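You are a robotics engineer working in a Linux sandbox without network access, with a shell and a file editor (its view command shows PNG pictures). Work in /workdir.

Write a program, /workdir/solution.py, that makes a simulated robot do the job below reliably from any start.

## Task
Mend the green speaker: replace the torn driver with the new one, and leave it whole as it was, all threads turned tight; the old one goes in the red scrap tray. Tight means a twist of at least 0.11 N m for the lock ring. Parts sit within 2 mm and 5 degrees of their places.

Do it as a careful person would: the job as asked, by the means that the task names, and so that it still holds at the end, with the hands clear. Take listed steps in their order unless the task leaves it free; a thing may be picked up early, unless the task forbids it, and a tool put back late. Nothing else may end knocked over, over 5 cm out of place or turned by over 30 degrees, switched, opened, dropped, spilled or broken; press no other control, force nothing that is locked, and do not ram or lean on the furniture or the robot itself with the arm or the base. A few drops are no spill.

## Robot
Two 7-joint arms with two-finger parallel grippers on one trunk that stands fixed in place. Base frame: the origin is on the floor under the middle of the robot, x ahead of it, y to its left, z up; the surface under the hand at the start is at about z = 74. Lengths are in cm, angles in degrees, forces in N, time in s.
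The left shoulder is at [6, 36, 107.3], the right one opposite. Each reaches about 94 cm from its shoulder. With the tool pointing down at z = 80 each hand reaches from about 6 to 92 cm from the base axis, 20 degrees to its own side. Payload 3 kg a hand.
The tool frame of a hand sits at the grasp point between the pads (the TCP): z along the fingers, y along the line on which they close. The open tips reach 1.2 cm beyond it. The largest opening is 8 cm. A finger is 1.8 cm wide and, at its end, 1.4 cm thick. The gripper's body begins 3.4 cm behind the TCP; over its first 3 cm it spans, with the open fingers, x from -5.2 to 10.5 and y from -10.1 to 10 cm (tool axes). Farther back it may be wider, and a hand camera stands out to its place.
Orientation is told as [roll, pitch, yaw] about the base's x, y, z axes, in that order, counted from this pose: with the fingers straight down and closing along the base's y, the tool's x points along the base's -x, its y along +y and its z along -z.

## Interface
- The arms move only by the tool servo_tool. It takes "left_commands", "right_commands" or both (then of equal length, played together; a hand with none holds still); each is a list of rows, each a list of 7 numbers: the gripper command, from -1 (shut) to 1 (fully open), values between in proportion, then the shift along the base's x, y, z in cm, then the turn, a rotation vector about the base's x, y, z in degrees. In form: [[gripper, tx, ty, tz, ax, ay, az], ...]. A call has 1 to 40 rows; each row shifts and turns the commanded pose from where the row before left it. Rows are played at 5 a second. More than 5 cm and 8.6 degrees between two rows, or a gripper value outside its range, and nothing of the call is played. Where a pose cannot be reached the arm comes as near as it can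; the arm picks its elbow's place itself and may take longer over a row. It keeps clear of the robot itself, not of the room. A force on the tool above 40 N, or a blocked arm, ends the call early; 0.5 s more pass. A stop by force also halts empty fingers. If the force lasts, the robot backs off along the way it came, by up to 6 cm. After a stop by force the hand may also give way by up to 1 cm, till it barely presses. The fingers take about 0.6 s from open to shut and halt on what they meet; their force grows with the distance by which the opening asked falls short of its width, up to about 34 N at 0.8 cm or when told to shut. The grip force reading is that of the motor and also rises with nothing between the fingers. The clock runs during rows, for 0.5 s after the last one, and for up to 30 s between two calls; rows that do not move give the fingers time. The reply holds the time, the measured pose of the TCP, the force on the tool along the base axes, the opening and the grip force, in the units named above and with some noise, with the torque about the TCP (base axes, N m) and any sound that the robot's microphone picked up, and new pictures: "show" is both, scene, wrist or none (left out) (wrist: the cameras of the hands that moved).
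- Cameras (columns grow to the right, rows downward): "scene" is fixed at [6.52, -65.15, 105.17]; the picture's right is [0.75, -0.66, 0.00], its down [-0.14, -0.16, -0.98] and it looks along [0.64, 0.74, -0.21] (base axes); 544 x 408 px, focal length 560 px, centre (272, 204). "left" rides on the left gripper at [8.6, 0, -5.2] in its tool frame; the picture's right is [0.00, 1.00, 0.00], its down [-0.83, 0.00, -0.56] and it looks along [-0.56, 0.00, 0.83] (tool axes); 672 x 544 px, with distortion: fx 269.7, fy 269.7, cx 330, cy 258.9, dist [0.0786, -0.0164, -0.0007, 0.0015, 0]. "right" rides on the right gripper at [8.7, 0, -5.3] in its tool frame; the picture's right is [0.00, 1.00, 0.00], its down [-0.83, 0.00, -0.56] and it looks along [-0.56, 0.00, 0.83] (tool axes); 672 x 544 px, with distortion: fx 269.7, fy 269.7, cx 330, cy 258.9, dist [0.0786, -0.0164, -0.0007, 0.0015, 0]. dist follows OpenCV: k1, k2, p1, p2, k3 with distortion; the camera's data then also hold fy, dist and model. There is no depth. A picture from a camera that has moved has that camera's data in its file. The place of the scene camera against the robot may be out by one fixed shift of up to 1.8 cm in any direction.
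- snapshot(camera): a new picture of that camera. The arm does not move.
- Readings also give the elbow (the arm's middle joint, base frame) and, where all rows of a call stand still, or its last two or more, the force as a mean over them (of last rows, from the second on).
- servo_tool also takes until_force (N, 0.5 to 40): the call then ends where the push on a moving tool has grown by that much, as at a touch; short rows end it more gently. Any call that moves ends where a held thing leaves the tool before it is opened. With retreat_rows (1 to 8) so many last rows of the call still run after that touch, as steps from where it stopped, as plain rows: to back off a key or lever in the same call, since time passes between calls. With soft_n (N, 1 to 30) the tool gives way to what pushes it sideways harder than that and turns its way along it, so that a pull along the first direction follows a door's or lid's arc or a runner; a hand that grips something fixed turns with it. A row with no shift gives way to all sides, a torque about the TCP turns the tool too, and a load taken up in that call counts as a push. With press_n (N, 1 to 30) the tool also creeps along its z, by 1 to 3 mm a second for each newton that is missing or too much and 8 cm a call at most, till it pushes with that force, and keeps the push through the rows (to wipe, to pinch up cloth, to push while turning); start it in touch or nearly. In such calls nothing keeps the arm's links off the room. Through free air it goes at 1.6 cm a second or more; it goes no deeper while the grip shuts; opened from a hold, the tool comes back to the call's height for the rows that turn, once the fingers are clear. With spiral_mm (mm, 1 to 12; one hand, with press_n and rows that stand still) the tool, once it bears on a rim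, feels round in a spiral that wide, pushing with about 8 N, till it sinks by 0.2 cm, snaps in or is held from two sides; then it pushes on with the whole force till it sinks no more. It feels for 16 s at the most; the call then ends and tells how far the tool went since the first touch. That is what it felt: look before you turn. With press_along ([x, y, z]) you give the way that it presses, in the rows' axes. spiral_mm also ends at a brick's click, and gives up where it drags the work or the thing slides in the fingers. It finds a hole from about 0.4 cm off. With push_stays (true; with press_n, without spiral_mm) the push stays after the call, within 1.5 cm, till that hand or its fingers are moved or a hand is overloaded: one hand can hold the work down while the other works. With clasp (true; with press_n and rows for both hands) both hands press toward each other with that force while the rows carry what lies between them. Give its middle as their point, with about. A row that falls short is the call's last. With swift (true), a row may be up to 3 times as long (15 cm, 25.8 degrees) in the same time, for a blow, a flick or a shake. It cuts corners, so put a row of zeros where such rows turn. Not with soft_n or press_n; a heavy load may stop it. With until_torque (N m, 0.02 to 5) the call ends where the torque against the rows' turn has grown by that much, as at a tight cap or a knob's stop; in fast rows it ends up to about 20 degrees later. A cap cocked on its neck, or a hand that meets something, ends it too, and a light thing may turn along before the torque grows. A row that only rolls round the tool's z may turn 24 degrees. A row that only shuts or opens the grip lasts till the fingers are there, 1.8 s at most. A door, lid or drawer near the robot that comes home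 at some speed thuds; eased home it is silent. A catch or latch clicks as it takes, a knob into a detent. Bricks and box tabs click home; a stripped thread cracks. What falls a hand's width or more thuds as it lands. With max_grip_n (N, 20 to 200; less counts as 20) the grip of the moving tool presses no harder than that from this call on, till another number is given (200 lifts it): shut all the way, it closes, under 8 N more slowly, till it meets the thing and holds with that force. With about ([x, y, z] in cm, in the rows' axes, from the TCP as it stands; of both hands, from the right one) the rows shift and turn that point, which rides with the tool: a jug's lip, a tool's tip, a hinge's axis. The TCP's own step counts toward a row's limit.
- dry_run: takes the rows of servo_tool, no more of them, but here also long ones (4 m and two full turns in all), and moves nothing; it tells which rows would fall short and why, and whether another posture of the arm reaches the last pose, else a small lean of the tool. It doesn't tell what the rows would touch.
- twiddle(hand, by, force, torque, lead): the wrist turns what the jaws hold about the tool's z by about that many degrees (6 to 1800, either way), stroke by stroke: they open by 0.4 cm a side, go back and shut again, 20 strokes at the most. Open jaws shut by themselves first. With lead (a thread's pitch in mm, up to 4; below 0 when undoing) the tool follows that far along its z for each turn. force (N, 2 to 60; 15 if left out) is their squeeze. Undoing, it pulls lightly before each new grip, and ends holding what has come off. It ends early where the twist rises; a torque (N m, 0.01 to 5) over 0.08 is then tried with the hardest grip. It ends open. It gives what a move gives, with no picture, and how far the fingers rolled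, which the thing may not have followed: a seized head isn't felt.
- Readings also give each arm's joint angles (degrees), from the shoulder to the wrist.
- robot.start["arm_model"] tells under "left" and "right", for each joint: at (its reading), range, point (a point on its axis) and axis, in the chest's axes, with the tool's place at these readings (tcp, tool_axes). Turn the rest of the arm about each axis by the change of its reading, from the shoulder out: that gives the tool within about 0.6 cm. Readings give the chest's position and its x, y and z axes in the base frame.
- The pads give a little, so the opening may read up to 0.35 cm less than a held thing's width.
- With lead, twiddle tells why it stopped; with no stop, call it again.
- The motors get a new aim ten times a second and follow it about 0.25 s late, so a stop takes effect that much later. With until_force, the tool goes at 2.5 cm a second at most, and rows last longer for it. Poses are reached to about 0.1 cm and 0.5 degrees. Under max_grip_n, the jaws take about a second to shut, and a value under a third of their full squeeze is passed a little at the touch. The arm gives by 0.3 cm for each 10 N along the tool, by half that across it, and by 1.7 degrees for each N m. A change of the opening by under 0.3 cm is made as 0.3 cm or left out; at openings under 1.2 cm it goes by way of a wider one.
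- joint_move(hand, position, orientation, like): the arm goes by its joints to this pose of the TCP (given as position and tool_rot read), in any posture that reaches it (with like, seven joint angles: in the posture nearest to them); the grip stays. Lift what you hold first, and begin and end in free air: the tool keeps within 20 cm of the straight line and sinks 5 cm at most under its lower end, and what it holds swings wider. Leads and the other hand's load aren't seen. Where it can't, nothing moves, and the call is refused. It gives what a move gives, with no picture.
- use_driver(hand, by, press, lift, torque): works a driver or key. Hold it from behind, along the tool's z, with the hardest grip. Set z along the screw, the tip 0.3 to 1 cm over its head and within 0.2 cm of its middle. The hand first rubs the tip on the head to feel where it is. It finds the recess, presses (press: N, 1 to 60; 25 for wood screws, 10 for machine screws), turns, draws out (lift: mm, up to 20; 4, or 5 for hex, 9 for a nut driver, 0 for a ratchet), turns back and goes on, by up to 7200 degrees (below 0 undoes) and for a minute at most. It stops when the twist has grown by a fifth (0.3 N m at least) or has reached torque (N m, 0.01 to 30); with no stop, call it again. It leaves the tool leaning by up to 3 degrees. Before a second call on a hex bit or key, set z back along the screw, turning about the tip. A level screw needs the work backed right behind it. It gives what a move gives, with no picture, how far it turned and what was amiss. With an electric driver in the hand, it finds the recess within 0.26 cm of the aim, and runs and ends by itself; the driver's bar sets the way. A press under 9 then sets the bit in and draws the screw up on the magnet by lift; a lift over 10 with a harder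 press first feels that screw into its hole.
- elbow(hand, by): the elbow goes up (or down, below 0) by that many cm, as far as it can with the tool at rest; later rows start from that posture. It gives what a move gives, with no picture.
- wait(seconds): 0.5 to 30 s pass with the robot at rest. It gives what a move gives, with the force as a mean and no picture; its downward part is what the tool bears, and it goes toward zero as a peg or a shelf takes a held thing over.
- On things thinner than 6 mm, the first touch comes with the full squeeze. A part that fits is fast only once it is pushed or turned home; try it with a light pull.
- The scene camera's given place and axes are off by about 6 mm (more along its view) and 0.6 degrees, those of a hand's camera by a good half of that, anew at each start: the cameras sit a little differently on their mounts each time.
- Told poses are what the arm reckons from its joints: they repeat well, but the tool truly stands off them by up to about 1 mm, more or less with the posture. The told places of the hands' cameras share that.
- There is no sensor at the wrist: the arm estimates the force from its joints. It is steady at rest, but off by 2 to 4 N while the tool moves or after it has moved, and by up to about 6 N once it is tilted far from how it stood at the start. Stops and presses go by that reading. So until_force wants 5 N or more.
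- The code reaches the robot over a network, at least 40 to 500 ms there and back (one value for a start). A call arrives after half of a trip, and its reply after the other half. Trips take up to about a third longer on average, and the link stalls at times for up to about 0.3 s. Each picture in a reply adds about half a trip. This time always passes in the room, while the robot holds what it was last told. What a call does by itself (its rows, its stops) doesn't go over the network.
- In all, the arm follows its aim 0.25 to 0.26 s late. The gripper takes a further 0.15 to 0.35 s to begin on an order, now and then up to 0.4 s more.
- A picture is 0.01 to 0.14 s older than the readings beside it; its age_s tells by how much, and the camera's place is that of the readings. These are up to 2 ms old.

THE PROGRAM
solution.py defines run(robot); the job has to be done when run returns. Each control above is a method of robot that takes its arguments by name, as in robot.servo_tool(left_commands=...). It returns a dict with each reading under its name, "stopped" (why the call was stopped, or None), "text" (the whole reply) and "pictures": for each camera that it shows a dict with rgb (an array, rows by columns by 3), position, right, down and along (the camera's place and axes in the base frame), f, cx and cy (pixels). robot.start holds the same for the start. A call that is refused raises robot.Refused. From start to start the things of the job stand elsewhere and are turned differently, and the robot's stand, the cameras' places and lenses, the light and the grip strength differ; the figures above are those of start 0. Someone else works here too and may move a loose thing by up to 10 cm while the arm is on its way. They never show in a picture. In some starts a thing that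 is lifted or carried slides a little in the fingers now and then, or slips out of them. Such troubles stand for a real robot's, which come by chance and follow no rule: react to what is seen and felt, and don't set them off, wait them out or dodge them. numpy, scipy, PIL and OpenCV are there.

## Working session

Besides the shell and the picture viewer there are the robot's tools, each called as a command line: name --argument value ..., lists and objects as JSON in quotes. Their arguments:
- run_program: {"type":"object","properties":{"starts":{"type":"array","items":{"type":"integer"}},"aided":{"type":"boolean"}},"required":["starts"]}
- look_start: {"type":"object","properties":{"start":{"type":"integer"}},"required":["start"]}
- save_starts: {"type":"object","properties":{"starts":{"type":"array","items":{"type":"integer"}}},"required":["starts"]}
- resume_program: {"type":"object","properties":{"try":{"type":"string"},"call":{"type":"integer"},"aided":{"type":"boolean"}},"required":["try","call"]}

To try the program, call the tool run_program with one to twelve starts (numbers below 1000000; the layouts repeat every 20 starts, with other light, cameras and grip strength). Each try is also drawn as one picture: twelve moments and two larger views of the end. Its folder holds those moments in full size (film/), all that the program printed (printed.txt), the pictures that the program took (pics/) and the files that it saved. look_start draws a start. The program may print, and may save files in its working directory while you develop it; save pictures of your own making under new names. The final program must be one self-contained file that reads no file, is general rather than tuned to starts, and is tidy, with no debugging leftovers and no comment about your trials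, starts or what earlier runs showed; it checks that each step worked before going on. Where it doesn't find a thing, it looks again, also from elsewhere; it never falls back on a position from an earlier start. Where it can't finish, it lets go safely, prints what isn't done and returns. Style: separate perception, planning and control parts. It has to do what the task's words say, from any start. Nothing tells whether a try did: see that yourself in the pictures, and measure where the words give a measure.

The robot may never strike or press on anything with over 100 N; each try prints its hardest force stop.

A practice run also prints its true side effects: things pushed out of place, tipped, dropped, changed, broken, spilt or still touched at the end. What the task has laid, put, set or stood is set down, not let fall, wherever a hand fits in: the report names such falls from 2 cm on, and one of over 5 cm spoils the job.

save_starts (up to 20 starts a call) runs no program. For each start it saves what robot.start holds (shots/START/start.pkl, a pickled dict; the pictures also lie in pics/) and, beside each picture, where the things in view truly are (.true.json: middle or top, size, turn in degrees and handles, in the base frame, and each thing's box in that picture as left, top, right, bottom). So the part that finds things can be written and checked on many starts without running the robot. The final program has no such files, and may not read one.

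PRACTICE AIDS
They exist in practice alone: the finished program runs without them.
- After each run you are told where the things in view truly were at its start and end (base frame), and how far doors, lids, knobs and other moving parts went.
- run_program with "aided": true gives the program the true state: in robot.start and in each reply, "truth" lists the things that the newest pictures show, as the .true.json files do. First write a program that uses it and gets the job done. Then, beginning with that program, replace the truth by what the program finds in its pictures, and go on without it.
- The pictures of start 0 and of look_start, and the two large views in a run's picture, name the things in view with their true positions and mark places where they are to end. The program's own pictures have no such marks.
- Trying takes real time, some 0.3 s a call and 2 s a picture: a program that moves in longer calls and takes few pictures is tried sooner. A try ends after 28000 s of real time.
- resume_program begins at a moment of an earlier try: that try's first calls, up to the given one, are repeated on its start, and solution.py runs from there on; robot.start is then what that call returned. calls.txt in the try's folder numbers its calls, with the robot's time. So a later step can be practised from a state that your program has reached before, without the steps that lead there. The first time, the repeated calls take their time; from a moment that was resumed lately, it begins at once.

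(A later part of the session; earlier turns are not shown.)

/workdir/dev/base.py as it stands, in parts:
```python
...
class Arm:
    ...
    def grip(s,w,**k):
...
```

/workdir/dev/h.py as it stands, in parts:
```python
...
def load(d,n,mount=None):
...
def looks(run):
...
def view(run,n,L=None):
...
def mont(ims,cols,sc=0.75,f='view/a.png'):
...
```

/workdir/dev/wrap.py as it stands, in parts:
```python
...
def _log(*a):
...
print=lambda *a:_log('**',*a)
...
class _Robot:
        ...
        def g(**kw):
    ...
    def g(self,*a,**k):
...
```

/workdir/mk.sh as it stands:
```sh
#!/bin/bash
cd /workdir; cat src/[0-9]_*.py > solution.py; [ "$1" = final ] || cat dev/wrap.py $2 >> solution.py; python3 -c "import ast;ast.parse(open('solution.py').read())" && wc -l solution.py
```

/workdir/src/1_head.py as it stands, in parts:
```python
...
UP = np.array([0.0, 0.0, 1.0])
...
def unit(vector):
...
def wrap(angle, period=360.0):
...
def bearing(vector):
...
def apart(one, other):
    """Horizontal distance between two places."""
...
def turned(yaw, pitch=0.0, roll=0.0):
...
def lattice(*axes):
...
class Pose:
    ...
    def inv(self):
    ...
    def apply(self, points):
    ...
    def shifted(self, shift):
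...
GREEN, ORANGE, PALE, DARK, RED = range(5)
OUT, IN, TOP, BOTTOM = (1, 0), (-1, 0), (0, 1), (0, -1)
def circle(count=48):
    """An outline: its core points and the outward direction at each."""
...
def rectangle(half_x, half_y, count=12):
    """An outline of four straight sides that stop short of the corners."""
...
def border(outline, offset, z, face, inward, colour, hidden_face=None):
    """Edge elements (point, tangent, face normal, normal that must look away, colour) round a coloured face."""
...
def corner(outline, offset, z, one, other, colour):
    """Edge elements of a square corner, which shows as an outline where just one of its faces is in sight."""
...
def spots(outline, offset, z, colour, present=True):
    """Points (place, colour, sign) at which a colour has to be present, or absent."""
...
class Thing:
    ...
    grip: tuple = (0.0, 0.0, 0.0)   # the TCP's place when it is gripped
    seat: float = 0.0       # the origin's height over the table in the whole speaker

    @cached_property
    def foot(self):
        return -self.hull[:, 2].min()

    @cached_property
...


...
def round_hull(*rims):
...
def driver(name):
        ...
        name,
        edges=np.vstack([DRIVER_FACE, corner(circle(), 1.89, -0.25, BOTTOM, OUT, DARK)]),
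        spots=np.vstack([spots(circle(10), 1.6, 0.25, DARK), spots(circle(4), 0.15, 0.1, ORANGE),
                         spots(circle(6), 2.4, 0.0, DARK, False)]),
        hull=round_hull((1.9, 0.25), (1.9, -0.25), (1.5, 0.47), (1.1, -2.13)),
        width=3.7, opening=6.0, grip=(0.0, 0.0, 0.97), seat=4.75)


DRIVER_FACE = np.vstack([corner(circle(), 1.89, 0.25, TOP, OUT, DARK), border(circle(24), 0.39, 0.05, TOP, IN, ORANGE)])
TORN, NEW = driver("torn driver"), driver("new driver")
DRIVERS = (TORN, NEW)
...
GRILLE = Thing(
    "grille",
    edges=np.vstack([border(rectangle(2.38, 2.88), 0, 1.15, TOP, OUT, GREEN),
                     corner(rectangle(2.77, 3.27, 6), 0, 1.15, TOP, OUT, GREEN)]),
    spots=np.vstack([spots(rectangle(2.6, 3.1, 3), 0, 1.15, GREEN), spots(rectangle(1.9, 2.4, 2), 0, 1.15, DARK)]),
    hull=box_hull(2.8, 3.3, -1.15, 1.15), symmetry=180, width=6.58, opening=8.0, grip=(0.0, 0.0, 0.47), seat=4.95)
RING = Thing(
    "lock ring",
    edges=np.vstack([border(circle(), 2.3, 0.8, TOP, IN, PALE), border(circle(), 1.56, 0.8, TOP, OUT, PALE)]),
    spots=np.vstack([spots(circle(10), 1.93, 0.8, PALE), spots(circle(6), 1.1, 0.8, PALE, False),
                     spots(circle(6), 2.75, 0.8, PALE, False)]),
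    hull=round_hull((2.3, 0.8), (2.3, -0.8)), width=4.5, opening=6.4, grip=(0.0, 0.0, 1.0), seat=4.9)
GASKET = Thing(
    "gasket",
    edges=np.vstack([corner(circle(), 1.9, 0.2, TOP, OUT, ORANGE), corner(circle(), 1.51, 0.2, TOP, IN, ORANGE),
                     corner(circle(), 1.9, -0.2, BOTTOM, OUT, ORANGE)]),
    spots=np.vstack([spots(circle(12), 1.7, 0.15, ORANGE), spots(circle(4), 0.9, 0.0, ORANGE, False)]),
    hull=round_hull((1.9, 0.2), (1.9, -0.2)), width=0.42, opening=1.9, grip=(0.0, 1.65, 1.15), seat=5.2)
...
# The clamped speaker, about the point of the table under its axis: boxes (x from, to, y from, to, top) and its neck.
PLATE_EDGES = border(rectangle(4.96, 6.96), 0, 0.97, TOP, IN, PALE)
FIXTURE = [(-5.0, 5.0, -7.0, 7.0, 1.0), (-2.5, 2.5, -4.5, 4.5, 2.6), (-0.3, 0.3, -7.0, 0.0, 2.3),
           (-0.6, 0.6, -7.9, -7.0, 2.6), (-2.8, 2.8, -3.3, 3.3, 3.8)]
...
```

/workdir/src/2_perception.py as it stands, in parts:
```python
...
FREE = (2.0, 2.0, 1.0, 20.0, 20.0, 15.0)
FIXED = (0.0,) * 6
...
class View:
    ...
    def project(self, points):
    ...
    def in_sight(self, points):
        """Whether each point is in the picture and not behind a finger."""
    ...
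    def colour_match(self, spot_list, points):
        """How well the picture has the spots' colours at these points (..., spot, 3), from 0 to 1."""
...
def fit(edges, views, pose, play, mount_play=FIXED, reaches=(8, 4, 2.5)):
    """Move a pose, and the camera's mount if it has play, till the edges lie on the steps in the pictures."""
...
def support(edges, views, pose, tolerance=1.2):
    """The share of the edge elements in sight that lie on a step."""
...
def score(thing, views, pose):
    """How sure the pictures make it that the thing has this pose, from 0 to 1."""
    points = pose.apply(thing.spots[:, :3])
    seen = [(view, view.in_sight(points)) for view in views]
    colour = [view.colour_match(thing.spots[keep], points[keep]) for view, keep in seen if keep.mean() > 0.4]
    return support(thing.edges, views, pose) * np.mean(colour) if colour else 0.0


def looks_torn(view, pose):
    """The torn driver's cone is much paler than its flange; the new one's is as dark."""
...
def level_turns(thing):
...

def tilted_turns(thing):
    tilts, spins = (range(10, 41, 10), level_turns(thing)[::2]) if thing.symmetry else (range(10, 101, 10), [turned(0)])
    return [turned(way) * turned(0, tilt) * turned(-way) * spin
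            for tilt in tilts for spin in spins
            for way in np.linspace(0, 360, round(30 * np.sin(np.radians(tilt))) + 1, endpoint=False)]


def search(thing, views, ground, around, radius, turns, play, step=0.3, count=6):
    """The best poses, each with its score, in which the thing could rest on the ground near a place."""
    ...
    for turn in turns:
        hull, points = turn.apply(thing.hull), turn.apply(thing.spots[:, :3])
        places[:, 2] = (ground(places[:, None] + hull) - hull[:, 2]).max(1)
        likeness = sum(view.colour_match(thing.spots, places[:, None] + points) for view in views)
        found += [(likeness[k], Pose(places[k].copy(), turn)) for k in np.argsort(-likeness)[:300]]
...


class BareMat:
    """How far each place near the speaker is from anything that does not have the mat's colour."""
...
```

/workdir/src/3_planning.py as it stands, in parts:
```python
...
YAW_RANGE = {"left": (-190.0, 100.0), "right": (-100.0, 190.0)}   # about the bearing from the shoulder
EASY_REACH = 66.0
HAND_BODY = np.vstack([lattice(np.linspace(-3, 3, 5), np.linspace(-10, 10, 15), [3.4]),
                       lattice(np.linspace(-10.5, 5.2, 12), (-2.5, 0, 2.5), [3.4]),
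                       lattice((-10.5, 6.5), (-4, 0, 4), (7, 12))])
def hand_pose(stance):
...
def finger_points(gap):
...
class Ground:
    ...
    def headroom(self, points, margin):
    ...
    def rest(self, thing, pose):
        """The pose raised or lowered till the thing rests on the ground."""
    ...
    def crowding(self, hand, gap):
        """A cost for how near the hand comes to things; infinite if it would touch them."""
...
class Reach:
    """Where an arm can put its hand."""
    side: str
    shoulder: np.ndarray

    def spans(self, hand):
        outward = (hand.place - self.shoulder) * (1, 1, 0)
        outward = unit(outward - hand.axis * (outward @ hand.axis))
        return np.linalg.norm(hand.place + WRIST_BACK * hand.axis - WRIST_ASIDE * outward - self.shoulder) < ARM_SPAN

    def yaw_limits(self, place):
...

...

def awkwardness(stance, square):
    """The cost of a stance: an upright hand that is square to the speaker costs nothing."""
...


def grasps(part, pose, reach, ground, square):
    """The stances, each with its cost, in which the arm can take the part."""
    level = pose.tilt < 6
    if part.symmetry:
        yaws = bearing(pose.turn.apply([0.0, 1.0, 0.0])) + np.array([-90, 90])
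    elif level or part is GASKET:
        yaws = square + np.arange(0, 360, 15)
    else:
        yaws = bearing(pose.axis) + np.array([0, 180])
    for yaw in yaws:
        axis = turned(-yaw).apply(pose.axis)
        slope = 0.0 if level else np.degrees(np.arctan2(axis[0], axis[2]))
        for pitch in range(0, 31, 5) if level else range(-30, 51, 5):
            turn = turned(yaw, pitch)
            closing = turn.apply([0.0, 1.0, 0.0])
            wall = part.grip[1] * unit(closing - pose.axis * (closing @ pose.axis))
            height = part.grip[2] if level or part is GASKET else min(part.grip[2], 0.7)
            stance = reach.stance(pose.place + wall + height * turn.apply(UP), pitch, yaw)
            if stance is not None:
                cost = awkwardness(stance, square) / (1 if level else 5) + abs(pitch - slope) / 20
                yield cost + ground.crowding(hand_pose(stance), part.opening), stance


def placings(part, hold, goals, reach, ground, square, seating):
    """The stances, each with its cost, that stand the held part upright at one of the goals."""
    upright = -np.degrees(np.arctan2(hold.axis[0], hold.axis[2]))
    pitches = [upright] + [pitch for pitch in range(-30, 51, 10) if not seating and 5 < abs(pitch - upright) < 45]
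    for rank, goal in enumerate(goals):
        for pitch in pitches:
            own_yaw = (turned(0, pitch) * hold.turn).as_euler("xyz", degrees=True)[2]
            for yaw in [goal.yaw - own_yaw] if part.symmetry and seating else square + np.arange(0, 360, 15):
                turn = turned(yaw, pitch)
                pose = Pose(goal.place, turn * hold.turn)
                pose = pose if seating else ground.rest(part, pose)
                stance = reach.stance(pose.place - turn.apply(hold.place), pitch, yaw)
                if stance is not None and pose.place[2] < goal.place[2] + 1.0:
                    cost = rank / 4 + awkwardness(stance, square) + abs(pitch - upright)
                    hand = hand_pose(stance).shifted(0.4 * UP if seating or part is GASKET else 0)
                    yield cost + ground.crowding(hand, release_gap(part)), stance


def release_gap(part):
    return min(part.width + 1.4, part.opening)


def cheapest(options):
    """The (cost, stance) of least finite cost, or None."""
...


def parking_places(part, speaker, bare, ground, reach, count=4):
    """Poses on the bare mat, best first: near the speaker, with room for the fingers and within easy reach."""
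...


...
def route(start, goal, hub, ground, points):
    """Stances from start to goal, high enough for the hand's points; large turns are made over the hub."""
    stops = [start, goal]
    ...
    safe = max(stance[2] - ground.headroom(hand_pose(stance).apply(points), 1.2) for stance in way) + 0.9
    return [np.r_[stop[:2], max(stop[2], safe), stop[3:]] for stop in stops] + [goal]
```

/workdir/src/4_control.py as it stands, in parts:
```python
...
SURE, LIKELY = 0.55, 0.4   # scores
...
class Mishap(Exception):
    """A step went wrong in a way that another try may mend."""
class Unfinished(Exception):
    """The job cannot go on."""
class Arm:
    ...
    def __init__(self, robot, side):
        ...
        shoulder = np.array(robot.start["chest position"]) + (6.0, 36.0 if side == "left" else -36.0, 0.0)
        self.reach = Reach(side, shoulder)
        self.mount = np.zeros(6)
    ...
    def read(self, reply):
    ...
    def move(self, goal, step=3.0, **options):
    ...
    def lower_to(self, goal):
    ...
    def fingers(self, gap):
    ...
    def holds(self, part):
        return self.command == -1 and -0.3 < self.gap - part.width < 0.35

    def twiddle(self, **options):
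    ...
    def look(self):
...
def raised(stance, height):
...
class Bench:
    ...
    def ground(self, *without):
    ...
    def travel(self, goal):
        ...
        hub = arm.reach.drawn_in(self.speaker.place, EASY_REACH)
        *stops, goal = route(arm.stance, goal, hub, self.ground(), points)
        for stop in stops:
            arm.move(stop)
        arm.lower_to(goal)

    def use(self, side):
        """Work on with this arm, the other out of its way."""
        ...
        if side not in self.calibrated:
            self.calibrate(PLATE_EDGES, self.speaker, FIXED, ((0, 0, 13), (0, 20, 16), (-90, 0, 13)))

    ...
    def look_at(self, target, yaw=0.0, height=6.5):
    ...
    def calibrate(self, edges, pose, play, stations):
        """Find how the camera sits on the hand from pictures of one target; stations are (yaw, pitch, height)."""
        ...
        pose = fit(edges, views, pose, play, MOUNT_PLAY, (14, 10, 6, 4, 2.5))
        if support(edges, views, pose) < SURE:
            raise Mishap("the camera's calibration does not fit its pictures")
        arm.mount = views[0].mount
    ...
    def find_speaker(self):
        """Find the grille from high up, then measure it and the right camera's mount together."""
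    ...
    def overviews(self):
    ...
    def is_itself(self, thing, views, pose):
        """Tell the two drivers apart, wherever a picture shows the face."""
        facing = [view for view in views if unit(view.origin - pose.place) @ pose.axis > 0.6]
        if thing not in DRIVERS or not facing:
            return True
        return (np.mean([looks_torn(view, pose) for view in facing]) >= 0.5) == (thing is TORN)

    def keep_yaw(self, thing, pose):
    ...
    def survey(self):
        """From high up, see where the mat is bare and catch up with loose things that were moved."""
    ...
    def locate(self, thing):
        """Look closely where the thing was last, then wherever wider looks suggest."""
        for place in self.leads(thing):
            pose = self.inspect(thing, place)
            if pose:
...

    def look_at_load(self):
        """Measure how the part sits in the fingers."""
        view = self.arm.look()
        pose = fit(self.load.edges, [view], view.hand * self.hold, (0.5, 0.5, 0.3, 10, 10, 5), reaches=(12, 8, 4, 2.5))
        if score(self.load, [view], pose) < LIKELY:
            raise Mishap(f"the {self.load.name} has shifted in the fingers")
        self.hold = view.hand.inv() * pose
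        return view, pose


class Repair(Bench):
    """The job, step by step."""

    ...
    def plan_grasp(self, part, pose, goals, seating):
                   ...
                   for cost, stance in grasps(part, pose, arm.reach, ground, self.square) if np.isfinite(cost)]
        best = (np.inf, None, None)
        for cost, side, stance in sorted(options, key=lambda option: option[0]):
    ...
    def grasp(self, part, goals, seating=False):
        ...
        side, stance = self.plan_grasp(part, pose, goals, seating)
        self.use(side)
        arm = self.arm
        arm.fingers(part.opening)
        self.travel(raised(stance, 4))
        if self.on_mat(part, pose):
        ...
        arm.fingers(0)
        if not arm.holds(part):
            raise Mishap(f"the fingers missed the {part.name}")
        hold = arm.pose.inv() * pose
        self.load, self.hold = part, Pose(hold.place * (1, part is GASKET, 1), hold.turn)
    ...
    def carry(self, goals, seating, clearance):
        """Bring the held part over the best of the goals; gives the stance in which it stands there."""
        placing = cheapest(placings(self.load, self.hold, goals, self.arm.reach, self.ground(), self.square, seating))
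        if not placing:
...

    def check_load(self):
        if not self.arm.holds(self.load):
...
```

```bash
cd /workdir && cp -r src src_035 && python3 - <<'E'
import re
def sub(f,a,b,n=1):
    s=open(f).read(); assert s.count(a)>=1,(f,a); open(f,'w').write(s.replace(a,b) if n==0 else s.replace(a,b,n))
H,P,L,C=['src/%s.py'%k for k in('1_head','2_perception','3_planning','4_control')]
sub(H,"PLATE_EDGES = border(rectangle(4.96, 6.96), 0, 0.97, TOP, IN, PALE)\n",
"""FIXTURE_EDGES = np.vstack([border(rectangle(4.96, 6.96), 0, 0.97, TOP, IN, PALE),
                           corner(rectangle(2.77, 3.27), 0, 3.77, TOP, OUT, GREEN)])
""")
sub(C,"self.calibrate(PLATE_EDGES, self.speaker, FIXED, ((0, 0, 13), (0, 20, 16), (-90, 0, 13)))",
      "self.calibrate(FIXTURE_EDGES, self.speaker, (0.1, 0.1, 0.1, 0, 0, 0.5), ((0, 0, 11), (0, 20, 16), (-90, 0, 9)))")
sub(C,"if support(edges, views, pose) < SURE:\n            raise Mishap(\"the camera's","if support(edges, views, pose) < LIKELY:\n            raise Mishap(\"the camera's")
E
cat > dev/t6.py <<'E'
exec(open('/workdir/dev/h.py').read())
run='035_start12'; L=looks(run); ims=[]
for n in [k for k in sorted(L) if 135<k<=146]:
    v=view(run,n,L); c=v.project(v.speaker.place+np.array([7.2,-2.9,1.3])).astype(int)
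    im=np.ascontiguousarray(v.rgb[...,::-1]).astype(np.uint8)
    ims.append(cv2.resize(cv2.getRectSubPix(im,(100,100),tuple(map(float,c))),None,fx=4,fy=4,interpolation=cv2.INTER_CUBIC))
mont(ims,3,1)
V=[view(run,n,L) for n in sorted(L) if 135<n<=146]
for r in (0.9,1.0,1.05,1.1):
    E=np.vstack([NEW.edges,border(circle(24),r,-2.13,BOTTOM,IN,PALE)])
    p=fit(E,V,Pose(V[0].speaker.place+np.array([7.2,-2.9,0.47]),turned(0,180)),FREE); print(r,p.place-V[0].speaker.place,p.tilt,support(E,V,p),support(E[-24:],V,p,0.6))
E
python3 dev/t6.py
```

```text
0.9 [ 7.22 -2.86  0.49] 175.10943216435962 0.5787037037037037 0.1111111111111111
1.0 [ 7.23 -2.86  0.49] 178.45575230656453 0.6620370370370371 0.4027777777777778
1.05 [ 7.24 -2.86  0.44] 179.01917545218004 0.7638888888888888 0.625
1.1 [ 7.24 -2.86  0.41] 178.48323168282337 0.7777777777777778 0.8055555555555556
```

View /workdir/view/a.png

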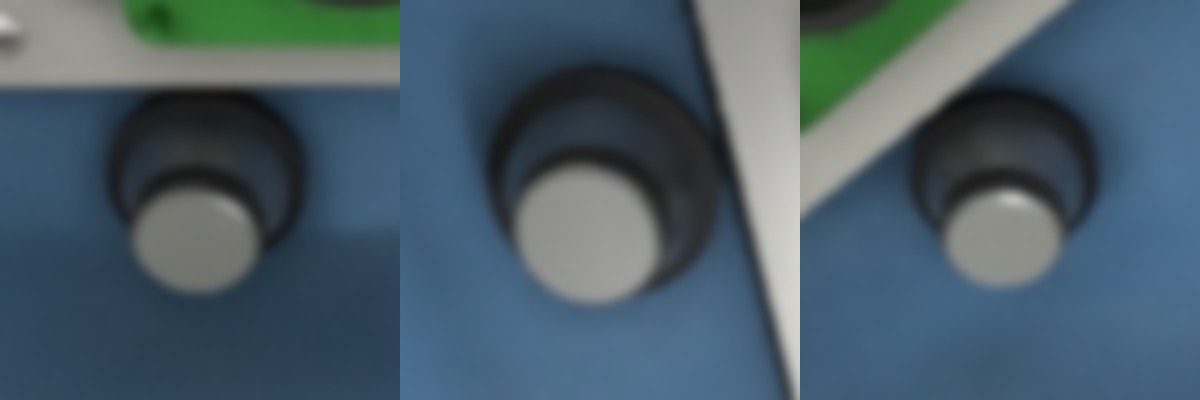

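```bash
cd /workdir && cat > dev/ed.py <<'E'
def sub(f,a,b):
    s=open(f).read(); assert s.count(a)==1,(f,a,s.count(a)); open(f,'w').write(s.replace(a,b))
def between(f,a,b,new):
    s=open(f).read(); assert s.count(a)==1,(f,a,s.count(a)); i=s.index(a); j=s.index(b,i) if b else len(s); open(f,'w').write(s[:i]+new+s[j:])
H,P,L,C=['/workdir/src/%s.py'%k for k in('1_head','2_perception','3_planning','4_control')]
E
python3 - <<'E'
exec(open('/workdir/dev/ed.py').read())
# ---- models
sub(H,"""    seat: float = 0.0       # the origin's height over the table in the whole speaker
""","""    seat: float = 0.0       # the origin's height over the table in the whole speaker
    back: np.ndarray = None         # the spots of a part that can land upside down, seen from its back

    def spots_for(self, turn):
        return self.spots if self.back is None or turn.apply(UP)[2] > -0.3 else self.back
""")
sub(H,"""        edges=np.vstack([DRIVER_FACE, corner(circle(), 1.89, -0.25, BOTTOM, OUT, DARK)]),
""","""        edges=np.vstack([DRIVER_FACE, corner(circle(), 1.89, -0.25, BOTTOM, OUT, DARK),
                         border(circle(24), 1.1, -2.13, BOTTOM, IN, PALE)]),
""")
sub(H,"""        hull=round_hull((1.9, 0.25), (1.9, -0.25)""","""        back=np.vstack([spots(circle(8), 0.7, -2.13, PALE), spots(circle(10), 1.72, -0.25, DARK),
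                        spots(circle(6), 2.4, 0.0, DARK, False)]),
        hull=round_hull((1.9, 0.25), (1.9, -0.25)""")
sub(H,"""border(circle(), 1.56, 0.8, TOP, OUT, PALE)]),
""","""border(circle(), 1.56, 0.8, TOP, OUT, PALE),
                     border(circle(), 2.3, -0.8, BOTTOM, IN, PALE)]),
""")
sub(H,"""    hull=round_hull((2.3, 0.8), (2.3, -0.8))""","""    back=np.vstack([spots(circle(10), 2.12, -0.8, PALE), spots(circle(6), 0.6, 0.8, PALE, False),
                    spots(circle(6), 2.75, -0.8, PALE, False)]),
    hull=round_hull((2.3, 0.8), (2.3, -0.8))""")
# ---- perception
sub(P,"""    points = pose.apply(thing.spots[:, :3])
    seen = [(view, view.in_sight(points)) for view in views]
    colour = [view.colour_match(thing.spots[keep], points[keep]) for view, keep in seen if keep.mean() > 0.4]
""","""    marks = thing.spots_for(pose.turn)
    points = pose.apply(marks[:, :3])
    seen = [(view, view.in_sight(points)) for view in views]
    colour = [view.colour_match(marks[keep], points[keep]) for view, keep in seen if keep.mean() > 0.4]
""")
between(P,"def tilted_turns","def search","""def tilted_turns(thing):
    steepest = 180 if thing.back is not None else 50 if thing.symmetry else 90
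    return [turned(way) * turned(0, tilt) * turned(-way) * spin
            for tilt in range(10, steepest + 1, 10) for spin in level_turns(thing)[::2]
            for way in np.linspace(0, 360, round(30 * np.sin(np.radians(tilt))) + 1, endpoint=False)]


""")
sub(P,"""        hull, points = turn.apply(thing.hull), turn.apply(thing.spots[:, :3])
""","""        marks = thing.spots_for(turn)
        hull, points = turn.apply(thing.hull), turn.apply(marks[:, :3])
""")
sub(P,"view.colour_match(thing.spots, places[:, None] + points)","view.colour_match(marks, places[:, None] + points)")
# ---- planning
sub(L,'''    side: str
    shoulder: np.ndarray
''','''    side: str
    shoulder: np.ndarray
    setbacks: list   # stances that the hand did not get to, or in which it missed its part

    def doubt(self, stance):
        """A cost for being like a stance that has failed."""
        return 5 * sum(apart(stance, other) < 2.5 and np.abs(stance - other)[3:].max() < 20 for other in self.setbacks)
''')
between(L,"def grasps(","def release_gap",'''def grasps(part, pose, reach, ground, square):
    """The stances, each with its cost, in which the arm can take the part."""
    upright, level = pose.tilt < 6, abs(pose.tilt - 90) > 84
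    if part.symmetry:
        yaws = bearing(pose.turn.apply([0.0, 1.0, 0.0])) + np.array([-90, 90])
    elif level or part is GASKET:
        yaws = square + np.arange(0, 360, 15)
    else:
        yaws = bearing(pose.axis) + np.array([0, 180])
    for yaw in yaws:
        axis = turned(-yaw).apply(pose.axis)
        slope = 0.0 if level else np.degrees(np.arctan2(axis[0], axis[2]))
        for pitch in range(0, 31, 5) if upright else PITCHES:
            turn = turned(yaw, pitch)
            closing = turn.apply([0.0, 1.0, 0.0])
            wall = part.grip[1] * unit(closing - pose.axis * (closing @ pose.axis))
            depth = part.grip[2] if upright or part is GASKET else min(part.grip[2], 0.7)
            hand = Pose(pose.place + wall + depth * turn.apply(UP), turn)
            rise = -ground.headroom(hand.apply(finger_points(part.width)), 0.0)
            stance = reach.stance(hand.place + (0 if upright else np.clip(rise, 0, 0.45)) * UP, pitch, yaw)
            if stance is not None:
                cost = awkwardness(stance, square) / (1 if upright else 5) + abs(pitch - slope) / 20
                yield cost + reach.doubt(stance) + ground.crowding(hand_pose(stance), part.opening), stance


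def placings(part, hold, goals, reach, ground, square, seating):
    """The stances, each with its cost, that put the held part at one of the goals, as near to upright as may be."""
    upright = -np.degrees(np.arctan2(hold.axis[0], hold.axis[2]))
    pitches = [upright] * (PITCHES[0] <= upright <= PITCHES[-1]) + [pitch for pitch in PITCHES if not seating]
    for rank, goal in enumerate(goals):
        for pitch in sorted(pitches, key=lambda pitch: abs(wrap(pitch - upright)))[:8]:
            own_yaw = (turned(0, pitch) * hold.turn).as_euler("xyz", degrees=True)[2]
            for yaw in [goal.yaw - own_yaw] if part.symmetry and seating else square + np.arange(0, 360, 15):
                turn = turned(yaw, pitch)
                pose = Pose(goal.place, turn * hold.turn)
                pose = pose if seating else ground.rest(part, pose)
                stance = reach.stance(pose.place - turn.apply(hold.place), pitch, yaw)
                if stance is not None and pose.apply(part.hull)[:, 2].min() < goal.place[2] - part.foot + 0.8:
                    cost = rank / 4 + awkwardness(stance, square) + 2 * abs(wrap(pitch - upright)) + reach.doubt(stance)
                    hand = hand_pose(stance).shifted(0.4 * UP if seating or part is GASKET else 0)
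                    yield cost + ground.crowding(hand, release_gap(part)), stance


''')
sub(L,"EASY_REACH = 66.0\n","EASY_REACH = 66.0\nPITCHES = range(-30, 56, 5)\n")
# ---- control
sub(C,"Reach(side, shoulder)","Reach(side, shoulder, [])")
sub(C,"""        *stops, goal = route(arm.stance, goal, hub, self.ground(), points)
        for stop in stops:
            arm.move(stop)
        arm.lower_to(goal)
""","""        above, *stops = route(arm.stance, goal, hub, self.ground(), points)
        try:
            arm.move(above, 1.0 if self.load else 3.0)
            for stop in stops:
                arm.move(stop, 2.0 if self.load else 3.0)
            arm.lower_to(goal)
        except Mishap:
            if not self.load or arm.holds(self.load):
                arm.reach.setbacks.append(goal)
            raise
""")
sub(L," for stop in stops] + [goal]"," for stop in stops]")
sub(L,'"""Stances from start to goal, high enough','"""Stances from over the start to over the goal, high enough')
sub(C,'''        """Tell the two drivers apart, wherever a picture shows the face."""
        facing = [view for view in views if unit(view.origin - pose.place) @ pose.axis > 0.6]
        if thing not in DRIVERS or not facing:
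            return True
        return (np.mean([looks_torn(view, pose) for view in facing]) >= 0.5) == (thing is TORN)
''','''        """Tell the two drivers apart: by the face if a picture shows it, else by where the other one is."""
        if thing not in DRIVERS:
            return True
        facing = [view for view in views if unit(view.origin - pose.place) @ pose.axis > 0.6]
        if facing:
            return (np.mean([looks_torn(view, pose) for view in facing]) >= 0.5) == (thing is TORN)
        other = self.poses.get(NEW if thing is TORN else TORN)
        return not other or apart(pose.place, other.place) > 2.5
''')
sub(C,'''        """Look closely where the thing was last, then wherever wider looks suggest."""
''','''        """Look closely where the thing was last, then wherever wider looks suggest."""
        self.use(self.arm.side)
''')
between(C,"    def look_at_load","class Repair",'''    def look_at_load(self):
        """Measure how the part sits in the fingers. A black driver may not show over the black neck."""
        view = self.arm.look()
        pose = fit(self.load.edges, [view], view.hand * self.hold, (0.5, 0.5, 0.3, 10, 10, 5), reaches=(12, 8, 4, 2.5))
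        if score(self.load, [view], pose) > SURE:
            self.hold = view.hand.inv() * pose
        elif self.load not in DRIVERS:
            raise Mishap(f"the {self.load.name} has shifted in the fingers")
        return view, view.hand * self.hold


''')
sub(C,"""        self.use(side)
        arm = self.arm
        arm.fingers(part.opening)
""","""        self.use(side)
        arm = self.arm
        arm.fingers(part.opening)
""")
sub(C,"""        if not arm.holds(part):
            raise Mishap(f"the fingers missed""","""        if not arm.holds(part):
            arm.reach.setbacks.append(stance)
            raise Mishap(f"the fingers missed""")
E
cat > dev/x1.py <<'E'

_init=Repair.run
def _go(self):
    self.peels=0; self.fastened=set()
    self.find_speaker()
    r=self.arm.robot
    o=r.dry_run(right_commands=[[1,0,0,5,0,0,0],[1,60,0,0,0,0,0]]); _log('DRY',{k:v for k,v in o.items() if k!='pictures'})
    self.persist(self.take_off,GRILLE); self.persist(self.take_off,RING)
    for k in range(2):
        p=self.locate(RING) if k else self.poses[RING]
        self.poses[RING]=Pose(p.place,p.turn*turned(0,180))
        self.survey(); goals=self.parking(RING); self.grasp(RING,goals); self.set_down(self.carry(goals,False,1.5))
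    for y in (0,90,-75): self.look_at(self.poses[RING].place,y)
    next(self.overviews())
    self.persist(self.take_off,RING)
Repair.run=_go
E
./mk.sh dev dev/x1.py
```

```text
1351 solution.py
```

run_program --starts '[0]' --aided true

```text
start 0: the program crashed; ended at 31 s after 18 calls; force stops 0; side effects: none; picture: runs/036_start0/film.png
truly, at the start (base frame, cm): new driver middle [56.7, -23.8, 75.3], turned 48.0 degrees; green grille middle [64.5, -8.0, 79.0], turned -90.0 degrees; scrap top [72.5, 9.0, 74.4], turned -90.0 degrees; red plug middle [63.0, 15.6, 74.5], turned -180.0 degrees; red scrap tray middle [72.5, 9.0, 75.5], turned -90.0 degrees; red plug middle [59.0, 16.0, 74.5], turned -180.0 degrees; red plug middle [55.0, 15.2, 74.5], turned -180.0 degrees; red audio lead middle [63.0, 31.0, 74.2]; red audio lead middle [59.0, 31.4, 74.2]; red audio lead middle [55.0, 30.6, 74.2]; leaflet middle [96.9, 3.0, 87.3], turned -100.0 degrees; red plug middle [63.0, 46.4, 74.5], turned 0.0 degrees; red plug middle [59.0, 46.8, 74.5], turned 0.0 degrees; red plug middle [55.0, 46.0, 74.5], turned 0.0 degrees
truly, at the end (base frame, cm): new driver middle [56.7, -23.8, 75.3], turned 48.0 degrees; green grille middle [64.5, -8.0, 79.0], turned -90.0 degrees; scrap top [72.5, 9.0, 74.4], turned -90.0 degrees; red scrap tray middle [72.5, 9.0, 75.5], turned -90.0 degrees; red plug middle [63.0, 15.6, 74.5], turned -180.0 degrees; red plug middle [59.0, 16.0, 74.5], turned -180.0 degrees; red plug middle [55.0, 15.2, 74.5], turned -180.0 degrees; leaflet middle [96.9, 3.0, 87.3], turned -100.0 degrees; slim white plug middle [53.0, 52.0, 74.4], turned -180.0 degrees; red plug middle [55.0, 46.0, 74.5], turned 0.0 degrees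; slim white plug middle [57.0, 51.4, 74.4], turned -180.0 degrees; red plug middle [59.0, 46.8, 74.5], turned 0.0 degrees; slim white plug middle [61.0, 51.8, 74.4], turned -180.0 degrees; red audio lead middle [63.0, 31.0, 74.2]; red plug middle [63.0, 46.4, 74.5], turned 0.0 degrees; red audio lead middle [55.0, 30.6, 74.2]
Traceback (most recent call last):
  File "solution.py", line 1333, in run
    try: job.run()
         ~~~~~~~^^
  File "solution.py", line 1342, in _go
    o=r.dry_run(right_commands=[[1,0,0,5,0,0,0],[1,60,0,0,0,0,0]]); _log('DRY',{k:v for k,v in o.items() if k!='pictures'})
  File "solution.py", line 1308, in g
    if ex: _log('   ~',k[:7],ex,_r(o[_J[0].arm.side+'_force'],0))
                                   ~^^^^^^^^^^^^^^^^^^^^^^^^^
KeyError: 'right_force'
```

```bash
cd /workdir && sed -i '/dry_run/d' dev/x1.py && ./mk.sh dev dev/x1.py
```

```text
1350 solution.py
```

run_program --starts '[0]' --aided true

```text
start 0: the program crashed; ended at 42 s after 26 calls; force stops 0; side effects: none; picture: runs/037_start0/film.png
truly, at the start (base frame, cm): new driver middle [56.7, -23.8, 75.3], turned 48.0 degrees; green grille middle [64.5, -8.0, 79.0], turned -90.0 degrees; scrap top [72.5, 9.0, 74.4], turned -90.0 degrees; red plug middle [63.0, 15.6, 74.5], turned -180.0 degrees; red scrap tray middle [72.5, 9.0, 75.5], turned -90.0 degrees; red plug middle [59.0, 16.0, 74.5], turned -180.0 degrees; red plug middle [55.0, 15.2, 74.5], turned -180.0 degrees; red audio lead middle [63.0, 31.0, 74.2]; red audio lead middle [59.0, 31.4, 74.2]; red audio lead middle [55.0, 30.6, 74.2]; leaflet middle [96.9, 3.0, 87.3], turned -100.0 degrees; red plug middle [63.0, 46.4, 74.5], turned 0.0 degrees; red plug middle [59.0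, 46.8, 74.5], turned 0.0 degrees; red plug middle [55.0, 46.0, 74.5], turned 0.0 degrees
truly, at the end (base frame, cm): new driver middle [56.7, -23.8, 75.3], turned 48.0 degrees; green grille middle [64.5, -8.0, 79.0], turned -90.0 degrees; scrap top [72.5, 9.0, 74.4], turned -90.0 degrees; red scrap tray middle [72.5, 9.0, 75.5], turned -90.0 degrees; red plug middle [55.0, 15.2, 74.5], turned -180.0 degrees; red plug middle [63.0, 15.6, 74.5], turned -180.0 degrees; red plug middle [59.0, 16.0, 74.5], turned -180.0 degrees; slim white plug middle [53.0, 52.0, 74.4], turned -180.0 degrees; red plug middle [55.0, 46.0, 74.5], turned 0.0 degrees; slim white plug middle [57.0, 51.4, 74.4], turned -180.0 degrees; red plug middle [59.0, 46.8, 74.5], turned 0.0 degrees; slim white plug middle [61.0, 51.8, 74.4], turned -180.0 degrees; red plug middle [63.0, 46.4, 74.5], turned 0.0 degrees; red audio lead middle [55.0, 30.6, 74.2]; leaflet middle [96.9, 3.0, 87.3], turned -100.0 degrees; red audio lead middle [59.0, 31.4, 74.2]
Traceback (most recent call last):
  File "solution.py", line 1333, in run
    try: job.run()
         ~~~~~~~^^
  File "solution.py", line 1342, in _go
    self.persist(self.take_off,GRILLE); self.persist(self.take_off,RING)
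    ~~~~~~~~~~~~^^^^^^^^^^^^^^^^^^^^^^
  File "solution.py", line 1109, in persist
    if attempt(part):
       ~~~~~~~^^^^^^
  File "solution.py", line 1121, in take_off
    self.park(part)
    ~~~~~~~~~^^^^^^
  File "solution.py", line 1128, in park
    self.grasp(part, goals)
    ~~~~~~~~~~^^^^^^^^^^^^^
  File "solution.py", line 1314, in g
    r=f(self,*a,**k); m=fmt(self,r,*a,**k)
  File "solution.py", line 1026, in grasp
    side, stance = self.plan_grasp(part, pose, goals, seating)
                   ~~~~~~~~~~~~~~~^^^^^^^^^^^^^^^^^^^^^^^^^^^^
  File "solution.py", line 1014, in plan_grasp
    placing = cheapest(placings(part, hold, goals, self.arms[side].reach, ground, self.square, seating))
  File "solution.py", line 621, in cheapest
    return min((option for option in options if np.isfinite(option[0])), key=lambda option: option[0], default=None)
  File "solution.py", line 621, in <genexpr>
    return min((option for option in options if np.isfinite(option[0])), key=lambda option: option[0], default=None)
                                     ^^^^^^^
  File "solution.py", line 600, in placings
    pitches = [upright] * (PITCHES[0] <= upright <= PITCHES[-1]) + [pitch for pitch in PITCHES if not seating]
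              ~~~~~~~~~~^~~~~~~~~~~~~~~~~~~~~~~~~~~~~~~~~~~~~~~~
TypeError: can't multiply sequence by non-int of type 'numpy.bool'
```

```bash
cd /workdir && sed -n '/unscrew\|twiddle (/,$p' runs/037_start0/log.txt | cut -c1-200
```

```text
(no output)
```

```bash
cd /workdir && python3 - <<'E'
exec(open('/workdir/dev/ed.py').read())
between(L,"def awkwardness","def grasps",'''def awkwardness(pitch, yaw, square):
    """The cost of a stance: an upright hand that is square to the speaker costs nothing."""
    return np.abs(pitch) / 2 + np.abs(wrap(yaw - square)) / 45


''')
sub(L,"cost = awkwardness(stance, square) / (1 if upright else 5)","cost = awkwardness(pitch, yaw, square) / (1 if upright else 5)")
between(L,"def placings(","def release_gap",'''def placing(part, hold, goals, reach, ground, square, seating, limit=np.inf):
    """The cost and stance that best put the held part at a goal, as near to upright as may be; None if over the limit."""
    upright = -np.degrees(np.arctan2(hold.axis[0], hold.axis[2]))
    pitches, yaws = [upright] if seating else [upright, *PITCHES], square + np.arange(0, 360, 15)
    if seating and part.symmetry:
        yaws = [goals[0].yaw - (turned(0, upright) * hold.turn).as_euler("xyz", degrees=True)[2]]
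    options = lattice(range(len(goals)), [pitch for pitch in pitches if PITCHES[0] <= pitch <= PITCHES[-1]], yaws)
    costs = options[:, 0] / 4 + awkwardness(*options.T[1:], square) + 2 * np.abs(wrap(options[:, 1] - upright))
    best = None
    for cost, (rank, pitch, yaw) in zip(np.sort(costs), options[costs.argsort()]):
        if cost >= limit:
            break
        goal, turn = goals[int(rank)], turned(yaw, pitch)
        pose = Pose(goal.place, turn * hold.turn)
        pose = pose if seating else ground.rest(part, pose)
        stance = reach.stance(pose.place - turn.apply(hold.place), pitch, yaw)
        if stance is not None and pose.apply(part.hull)[:, 2].min() < goal.place[2] - part.foot + 0.8:
            hand = hand_pose(stance).shifted(0.4 * UP if seating or part is GASKET else 0)
            cost += reach.doubt(stance) + ground.crowding(hand, release_gap(part))
            if cost < limit:
                limit, best = cost, (cost, stance)
    return best


''')
between(L,"def cheapest","def parking_places","")
between(C,"        best = (np.inf, None, None)","    def grasp",'''        limit, best = np.inf, None
        for cost, side, stance in sorted(options, key=lambda option: option[0]):
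            hold = hand_pose(stance).inv() * pose
            found = placing(part, hold, goals, self.arms[side].reach, ground, self.square, seating, limit - cost)
            if found:
                limit, best = cost + found[0], (side, stance)
        if not best:
            raise Unfinished(f"no hand can get at the {part.name}")
        return best

''')
between(C,"        placing = cheapest(placings(self.load","    def check_load",'''        found = placing(self.load, self.hold, goals, self.arm.reach, self.ground(), self.square, seating)
        if not found:
            raise Mishap(f"there is no place for the {self.load.name}")
        self.travel(raised(found[1], clearance))
        self.check_load()
        return found[1]

''')
E
cat > dev/t7.py <<'E'
exec(open('/workdir/dev/h.py').read())
class Rb: start=pickle.load(open(sorted(glob.glob('/workdir/shots/0/start.pkl'))[0],'rb'))
def job(run='035_start12',n=125):
    v=view(run,max(k for k in looks(run) if k<=n)); j=Repair(Rb); j.speaker=v.speaker; j.poses=dict(v.poses)
    L=looks(run); k=[k for k in sorted(L) if k<=n+10 and L[k]['stance'][2]>95][-1]; j.bare=BareMat(view(run,k,L),j.speaker); return j
if __name__=='__main__':
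  for run in ('035_start12','035_start4'):
    j=job(run); S=j.speaker.place
    for part,xy,tilt,way in [(NEW,(7.2,-2.9),180,0),(NEW,(-8,-8),180,0),(NEW,(-2,-14),67,0),(NEW,(-2,-14),67,90),(NEW,(-2,-14),67,180),(NEW,(8,-8),67,30),(RING,(-2,-14),180,0),(RING,(-2,-14),90,40),(RING,(0,.3),23,40),(NEW,(-2,-14),0,0),(GASKET,(0,1.8),33,90),(GRILLE,(-2,-14),0,0)]:
        old=j.poses[part]; g=j.ground(part); p=g.rest(part,Pose(S+(*xy,0),turned(way)*turned(0,tilt)*turned(-way))); j.poses[part]=p; t=time.time()
        goals=j.parking(part)
        try:
            side,st=j.plan_grasp(part,p,goals,False); hold=hand_pose(st).inv()*p; c,s2=placing(part,hold,goals,j.arms[side].reach,g,j.square,False)
            print(part.name,xy,tilt,way,side,st-(*S,0,0,0),'->',s2-(*S,0,0,0),'tilt %.0f'%(hand_pose(s2)*hold).tilt,'%.1fs'%(time.time()-t))
        except Unfinished as e: print(part.name,xy,tilt,way,e)
        j.poses[part]=old
E
python3 dev/t7.py
```

```text
new driver (7.2, -2.9) 180 0 no hand can get at the new driver
new driver (-8, -8) 180 0 right [ -8.06  -8.23   1.44   0.   -20.    75.15] -> [ -1.59 -14.71   2.41   0.    50.   -59.85] tilt 110 0.3s
new driver (-2, -14) 67 0 right [ -1.7  -14.     2.48   0.   -25.   180.  ] -> [ -1.76 -14.41   2.65   0.    42.   -59.85] tilt 0 0.2s
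new driver (-2, -14) 67 90 right [ -2.   -13.7    2.48   0.    25.    90.  ] -> [ -2.35 -14.     2.92   0.   -30.     0.15] tilt 12 0.1s
new driver (-2, -14) 67 180 right [ -2.49 -14.     2.34   0.    45.   180.  ] -> [ -2.26 -14.     2.78   0.   -22.     0.15] tilt 0 0.2s
new driver (8, -8) 67 30 right [ 8.   -8.    2.54  0.    0.   30.  ] -> [ -2.35 -14.     2.96   0.   -30.     0.15] tilt 37 0.1s
lock ring (-2, -14) 180 0 right [ -1.68 -14.32   1.5    0.    40.   -44.85] -> [ -2.5  -14.     3.1    0.   -30.     0.15] tilt 110 0.5s
lock ring (-2, -14) 90 40 right [ -1.73 -13.78   2.9    0.    30.    40.  ] -> [ -3.3   14.     2.6    0.   -25.     0.15] tilt 35 0.2s
lock ring (0, 0.3) 23 40 right [ 0.14  0.42  6.11  0.   15.   40.  ] -> [ -2.09 -14.03   1.49   0.    -8.    15.15] tilt 0 0.1s
new driver (-2, -14) 0 0 right [ -2.   -14.     3.1    0.     0.     0.15] -> [ -2.   -14.     3.1    0.    -0.     0.15] tilt 0 0.2s
gasket (0, 1.8) 33 90 right [-0.01  3.18  5.7   0.    0.    0.15] -> [ -1.01 -14.62   1.9    0.    -0.1    0.15] tilt 33 0.3s
grille (-2, -14) 0 0 right [ -2.   -14.     1.62   0.     0.     0.  ] -> [-3.   15.    1.62  0.   -0.    0.15] tilt 0 0.1s
new driver (7.2, -2.9) 180 0 right [  7.44  -2.9    1.44   0.   -20.   179.85] -> [ -8.17 -11.     2.43   0.    50.    -0.15] tilt 110 0.4s
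new driver (-8, -8) 180 0 right [ -8.39  -8.22   1.46   0.    40.   209.85] -> [ -9.77 -11.     2.62   0.   -30.    -0.15] tilt 110 0.7s
new driver (-2, -14) 67 0 right [ -1.46 -14.     2.3    0.    50.     0.  ] -> [ -9.2  -11.     2.8    0.   -17.    -0.15] tilt 0 0.2s
new driver (-2, -14) 67 90 right [ -2.   -13.7    2.48   0.    25.    90.  ] -> [ -9.35 -11.     2.92   0.   -30.    -0.15] tilt 12 0.2s
new driver (-2, -14) 67 180 right [ -2.54 -14.     2.3    0.    50.   180.  ] -> [ -9.2  -11.     2.8    0.   -17.    -0.15] tilt 0 0.2s
new driver (8, -8) 67 30 right [ 8.46 -7.73  3.69  0.   50.   30.  ] -> [ -9.2  -11.     2.8    0.   -17.    -0.15] tilt 0 0.2s
lock ring (-2, -14) 180 0 right [ -1.7  -14.     1.88   0.   -25.   179.85] -> [ 10.72   1.28   2.88   0.    55.   -45.15] tilt 100 0.6s
lock ring (-2, -14) 90 40 no hand can get at the lock ring
lock ring (0, 0.3) 23 40 right [ 0.23  0.49  6.07  0.   25.   40.  ] -> [ -8.98 -11.     1.5    0.     2.    -0.15] tilt 0 0.1s
new driver (-2, -14) 0 0 right [ -2.   -14.     3.1    0.     0.    -0.15] -> [10.    2.    3.1   0.    0.   -0.15] tilt 0 0.2s
gasket (0, 1.8) 33 90 right [ 0.01  3.18  5.7   0.    0.   -0.15] -> [-1.99 15.38  1.9   0.    0.1  -0.15] tilt 33 0.4s
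grille (-2, -14) 0 0 right [ -2.   -14.     4.22   0.     0.     0.  ] -> [-3.   15.    1.62  0.    0.   -0.15] tilt 0 0.1s
```

```bash
cd /workdir && python3 - <<'E'
exec(open('/workdir/dev/ed.py').read())
sub(H,"""    back: np.ndarray = None         # the spots of a part that can land upside down, seen from its back
""","""    back: np.ndarray = None   # the spots of a part that can land upside down, seen from its back
    stem: tuple = None      # the z and width of a band that is easier to grip when it lies so
""")
sub(H,"grip=(0.0, 0.0, 0.97), seat=4.75)","grip=(0.0, 0.0, 0.97), seat=4.75, stem=(-1.8, 2.3))")
between(L,"def grasps(","def placing",'''def grasps(part, pose, reach, ground, square):
    """The stances, each with its cost, in which the arm can take the part."""
    upright, level = pose.tilt < 6, abs(pose.tilt - 90) > 84
    middle = pose.place + (part.stem[0] * pose.axis if part.stem and pose.tilt > 135 else 0)
    depth = part.grip[2] if upright or part is GASKET else min(part.grip[2], 0.7)
    if part.symmetry:
        yaws = bearing(pose.turn.apply([0.0, 1.0, 0.0])) + np.array([-90, 90])
    else:
        yaws = (square if level else bearing(pose.axis)) + np.arange(0, 360, 15)
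    for yaw in yaws:
        axis, closing = turned(-yaw).apply(pose.axis), turned(yaw).apply([0.0, 1.0, 0.0])
        slope, skew = (0, 0) if level else np.degrees([np.arctan2(axis[0], axis[2]), np.arcsin(abs(axis[1]))])
        if skew > 30 and part is not GASKET:
            continue
        wall = part.grip[1] * unit(closing - pose.axis * axis[1])
        for pitch in range(0, 31, 5) if upright else PITCHES:
            hand = Pose(middle + wall + depth * turned(yaw, pitch).apply(UP), turned(yaw, pitch))
            rise = 0 if upright else np.clip(-ground.headroom(hand.apply(finger_points(part.width)), 0.0), 0, 0.3)
            stance = reach.stance(hand.place + rise * UP, pitch, yaw)
            if stance is not None:
                cost = awkwardness(pitch, yaw, square) / (1 if upright else 5) + abs(pitch - slope) / 20 + skew
                yield cost + reach.doubt(stance) + ground.crowding(hand_pose(stance), part.opening), stance


''')
sub(C,"""        return self.command == -1 and -0.3 < self.gap - part.width < 0.35
""","""        widths = [part.width, part.stem[1]] if part.stem else [part.width]
        return self.command == -1 and any(-0.3 < self.gap - width < 0.35 for width in widths)
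""")
E
python3 dev/t7.py | cut -c1-170; ./mk.sh dev dev/x1.py
```

```text
new driver (7.2, -2.9) 180 0 right [  6.99  -3.02   2.93   0.   -20.    30.15] -> [ -1.4  -16.23   2.75   0.    55.   -74.85] tilt 105 0.3s
new driver (-8, -8) 180 0 right [ -7.73  -8.46   2.72   0.    50.   -59.85] -> [ -4.12 -14.01   2.82   0.   -30.     0.15] tilt 100 0.5s
new driver (-2, -14) 67 0 right [ -1.7  -14.     2.48   0.   -25.   180.  ] -> [ -1.76 -14.41   2.65   0.    42.   -59.85] tilt 0 0.2s
new driver (-2, -14) 67 90 right [ -2.1  -13.61   2.42   0.    35.   105.  ] -> [ -2.35 -14.     2.93   0.   -30.     0.15] tilt 14 0.2s
new driver (-2, -14) 67 180 right [ -2.49 -14.     2.34   0.    45.   180.  ] -> [ -2.26 -14.     2.78   0.   -22.     0.15] tilt 0 0.2s
new driver (8, -8) 67 30 right [  8.    -8.     2.54   0.     0.   195.  ] -> [ -1.85 -14.55   2.76   0.    55.   -74.85] tilt 18 0.2s
lock ring (-2, -14) 180 0 right [ -1.68 -14.32   1.5    0.    40.   -44.85] -> [ -2.5  -14.     3.1    0.   -30.     0.15] tilt 110 0.5s
lock ring (-2, -14) 90 40 right [ -1.73 -13.78   2.9    0.    30.    40.  ] -> [ -3.3   14.     2.6    0.   -25.     0.15] tilt 35 0.2s
lock ring (0, 0.3) 23 40 right [ 0.14  0.42  6.11  0.   15.   40.  ] -> [ -2.09 -14.03   1.49   0.    -8.    15.15] tilt 0 0.3s
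new driver (-2, -14) 0 0 right [ -2.   -14.     3.1    0.     0.     0.15] -> [ -2.   -14.     3.1    0.    -0.     0.15] tilt 0 0.2s
gasket (0, 1.8) 33 90 right [-1.65  2.46  5.94  0.   35.   90.  ] -> [ -0.96 -14.35   1.35   0.     2.     0.15] tilt 0 0.4s
grille (-2, -14) 0 0 right [ -2.   -14.     1.62   0.     0.     0.  ] -> [-3.   15.    1.62  0.   -0.    0.15] tilt 0 0.1s
new driver (7.2, -2.9) 180 0 right [ 7.74 -2.9   2.72  0.   50.   -0.15] -> [-11.12 -10.99   2.83   0.   -30.    -0.15] tilt 100 0.7s
new driver (-8, -8) 180 0 right [ -7.71  -8.5    2.67   0.    55.   -60.15] -> [-11.14 -10.99   2.66   0.   -30.    -0.15] tilt 95 1.0s
new driver (-2, -14) 67 0 right [ -1.46 -14.     2.3    0.    50.     0.  ] -> [ -9.2  -11.     2.8    0.   -17.    -0.15] tilt 0 0.3s
new driver (-2, -14) 67 90 right [ -2.1  -13.61   2.42   0.    35.   105.  ] -> [ -9.35 -11.     2.93   0.   -30.    -0.15] tilt 14 0.3s
new driver (-2, -14) 67 180 right [ -2.54 -14.     2.3    0.    50.   180.  ] -> [ -9.2  -11.     2.8    0.   -17.    -0.15] tilt 0 0.3s
new driver (8, -8) 67 30 right [ 8.46 -7.73  3.69  0.   50.   30.  ] -> [ -9.2  -11.     2.8    0.   -17.    -0.15] tilt 0 0.3s
lock ring (-2, -14) 180 0 right [ -2.24 -14.     1.46   0.   -20.    -0.15] -> [ 10.4    1.59   2.83   0.    55.   -45.15] tilt 105 0.6s
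lock ring (-2, -14) 90 40 right [ -1.66 -13.94   3.09   0.   -30.   190.  ] -> [ 10.63   1.63   2.37   0.    50.   -30.15] tilt 31 0.2s
lock ring (0, 0.3) 23 40 right [ 0.23  0.49  6.07  0.   25.   40.  ] -> [ -8.98 -11.     1.5    0.     2.    -0.15] tilt 0 0.5s
new driver (-2, -14) 0 0 right [ -2.   -14.     3.1    0.     0.    -0.15] -> [10.    2.    3.1   0.    0.   -0.15] tilt 0 0.2s
gasket (0, 1.8) 33 90 right [-1.65  2.46  5.94  0.   35.   90.  ] -> [-1.96 15.65  1.35  0.    2.   -0.15] tilt 0 0.5s
grille (-2, -14) 0 0 right [ -2.   -14.     4.22   0.     0.     0.  ] -> [-3.   15.    1.62  0.    0.   -0.15] tilt 0 0.1s
1350 solution.pysol:584: RuntimeWarning: invalid value encountered in arcsin
```

```bash
cd /workdir && python3 - <<'E'
exec(open('/workdir/dev/ed.py').read())
sub(L,"np.degrees([np.arctan2(axis[0], axis[2]), np.arcsin(abs(axis[1]))])","np.degrees(np.arctan2([axis[0], abs(axis[1])], [axis[2], np.hypot(*axis[::2])]))")
E
./mk.sh dev dev/x1.py
```

```text
1350 solution.py
```

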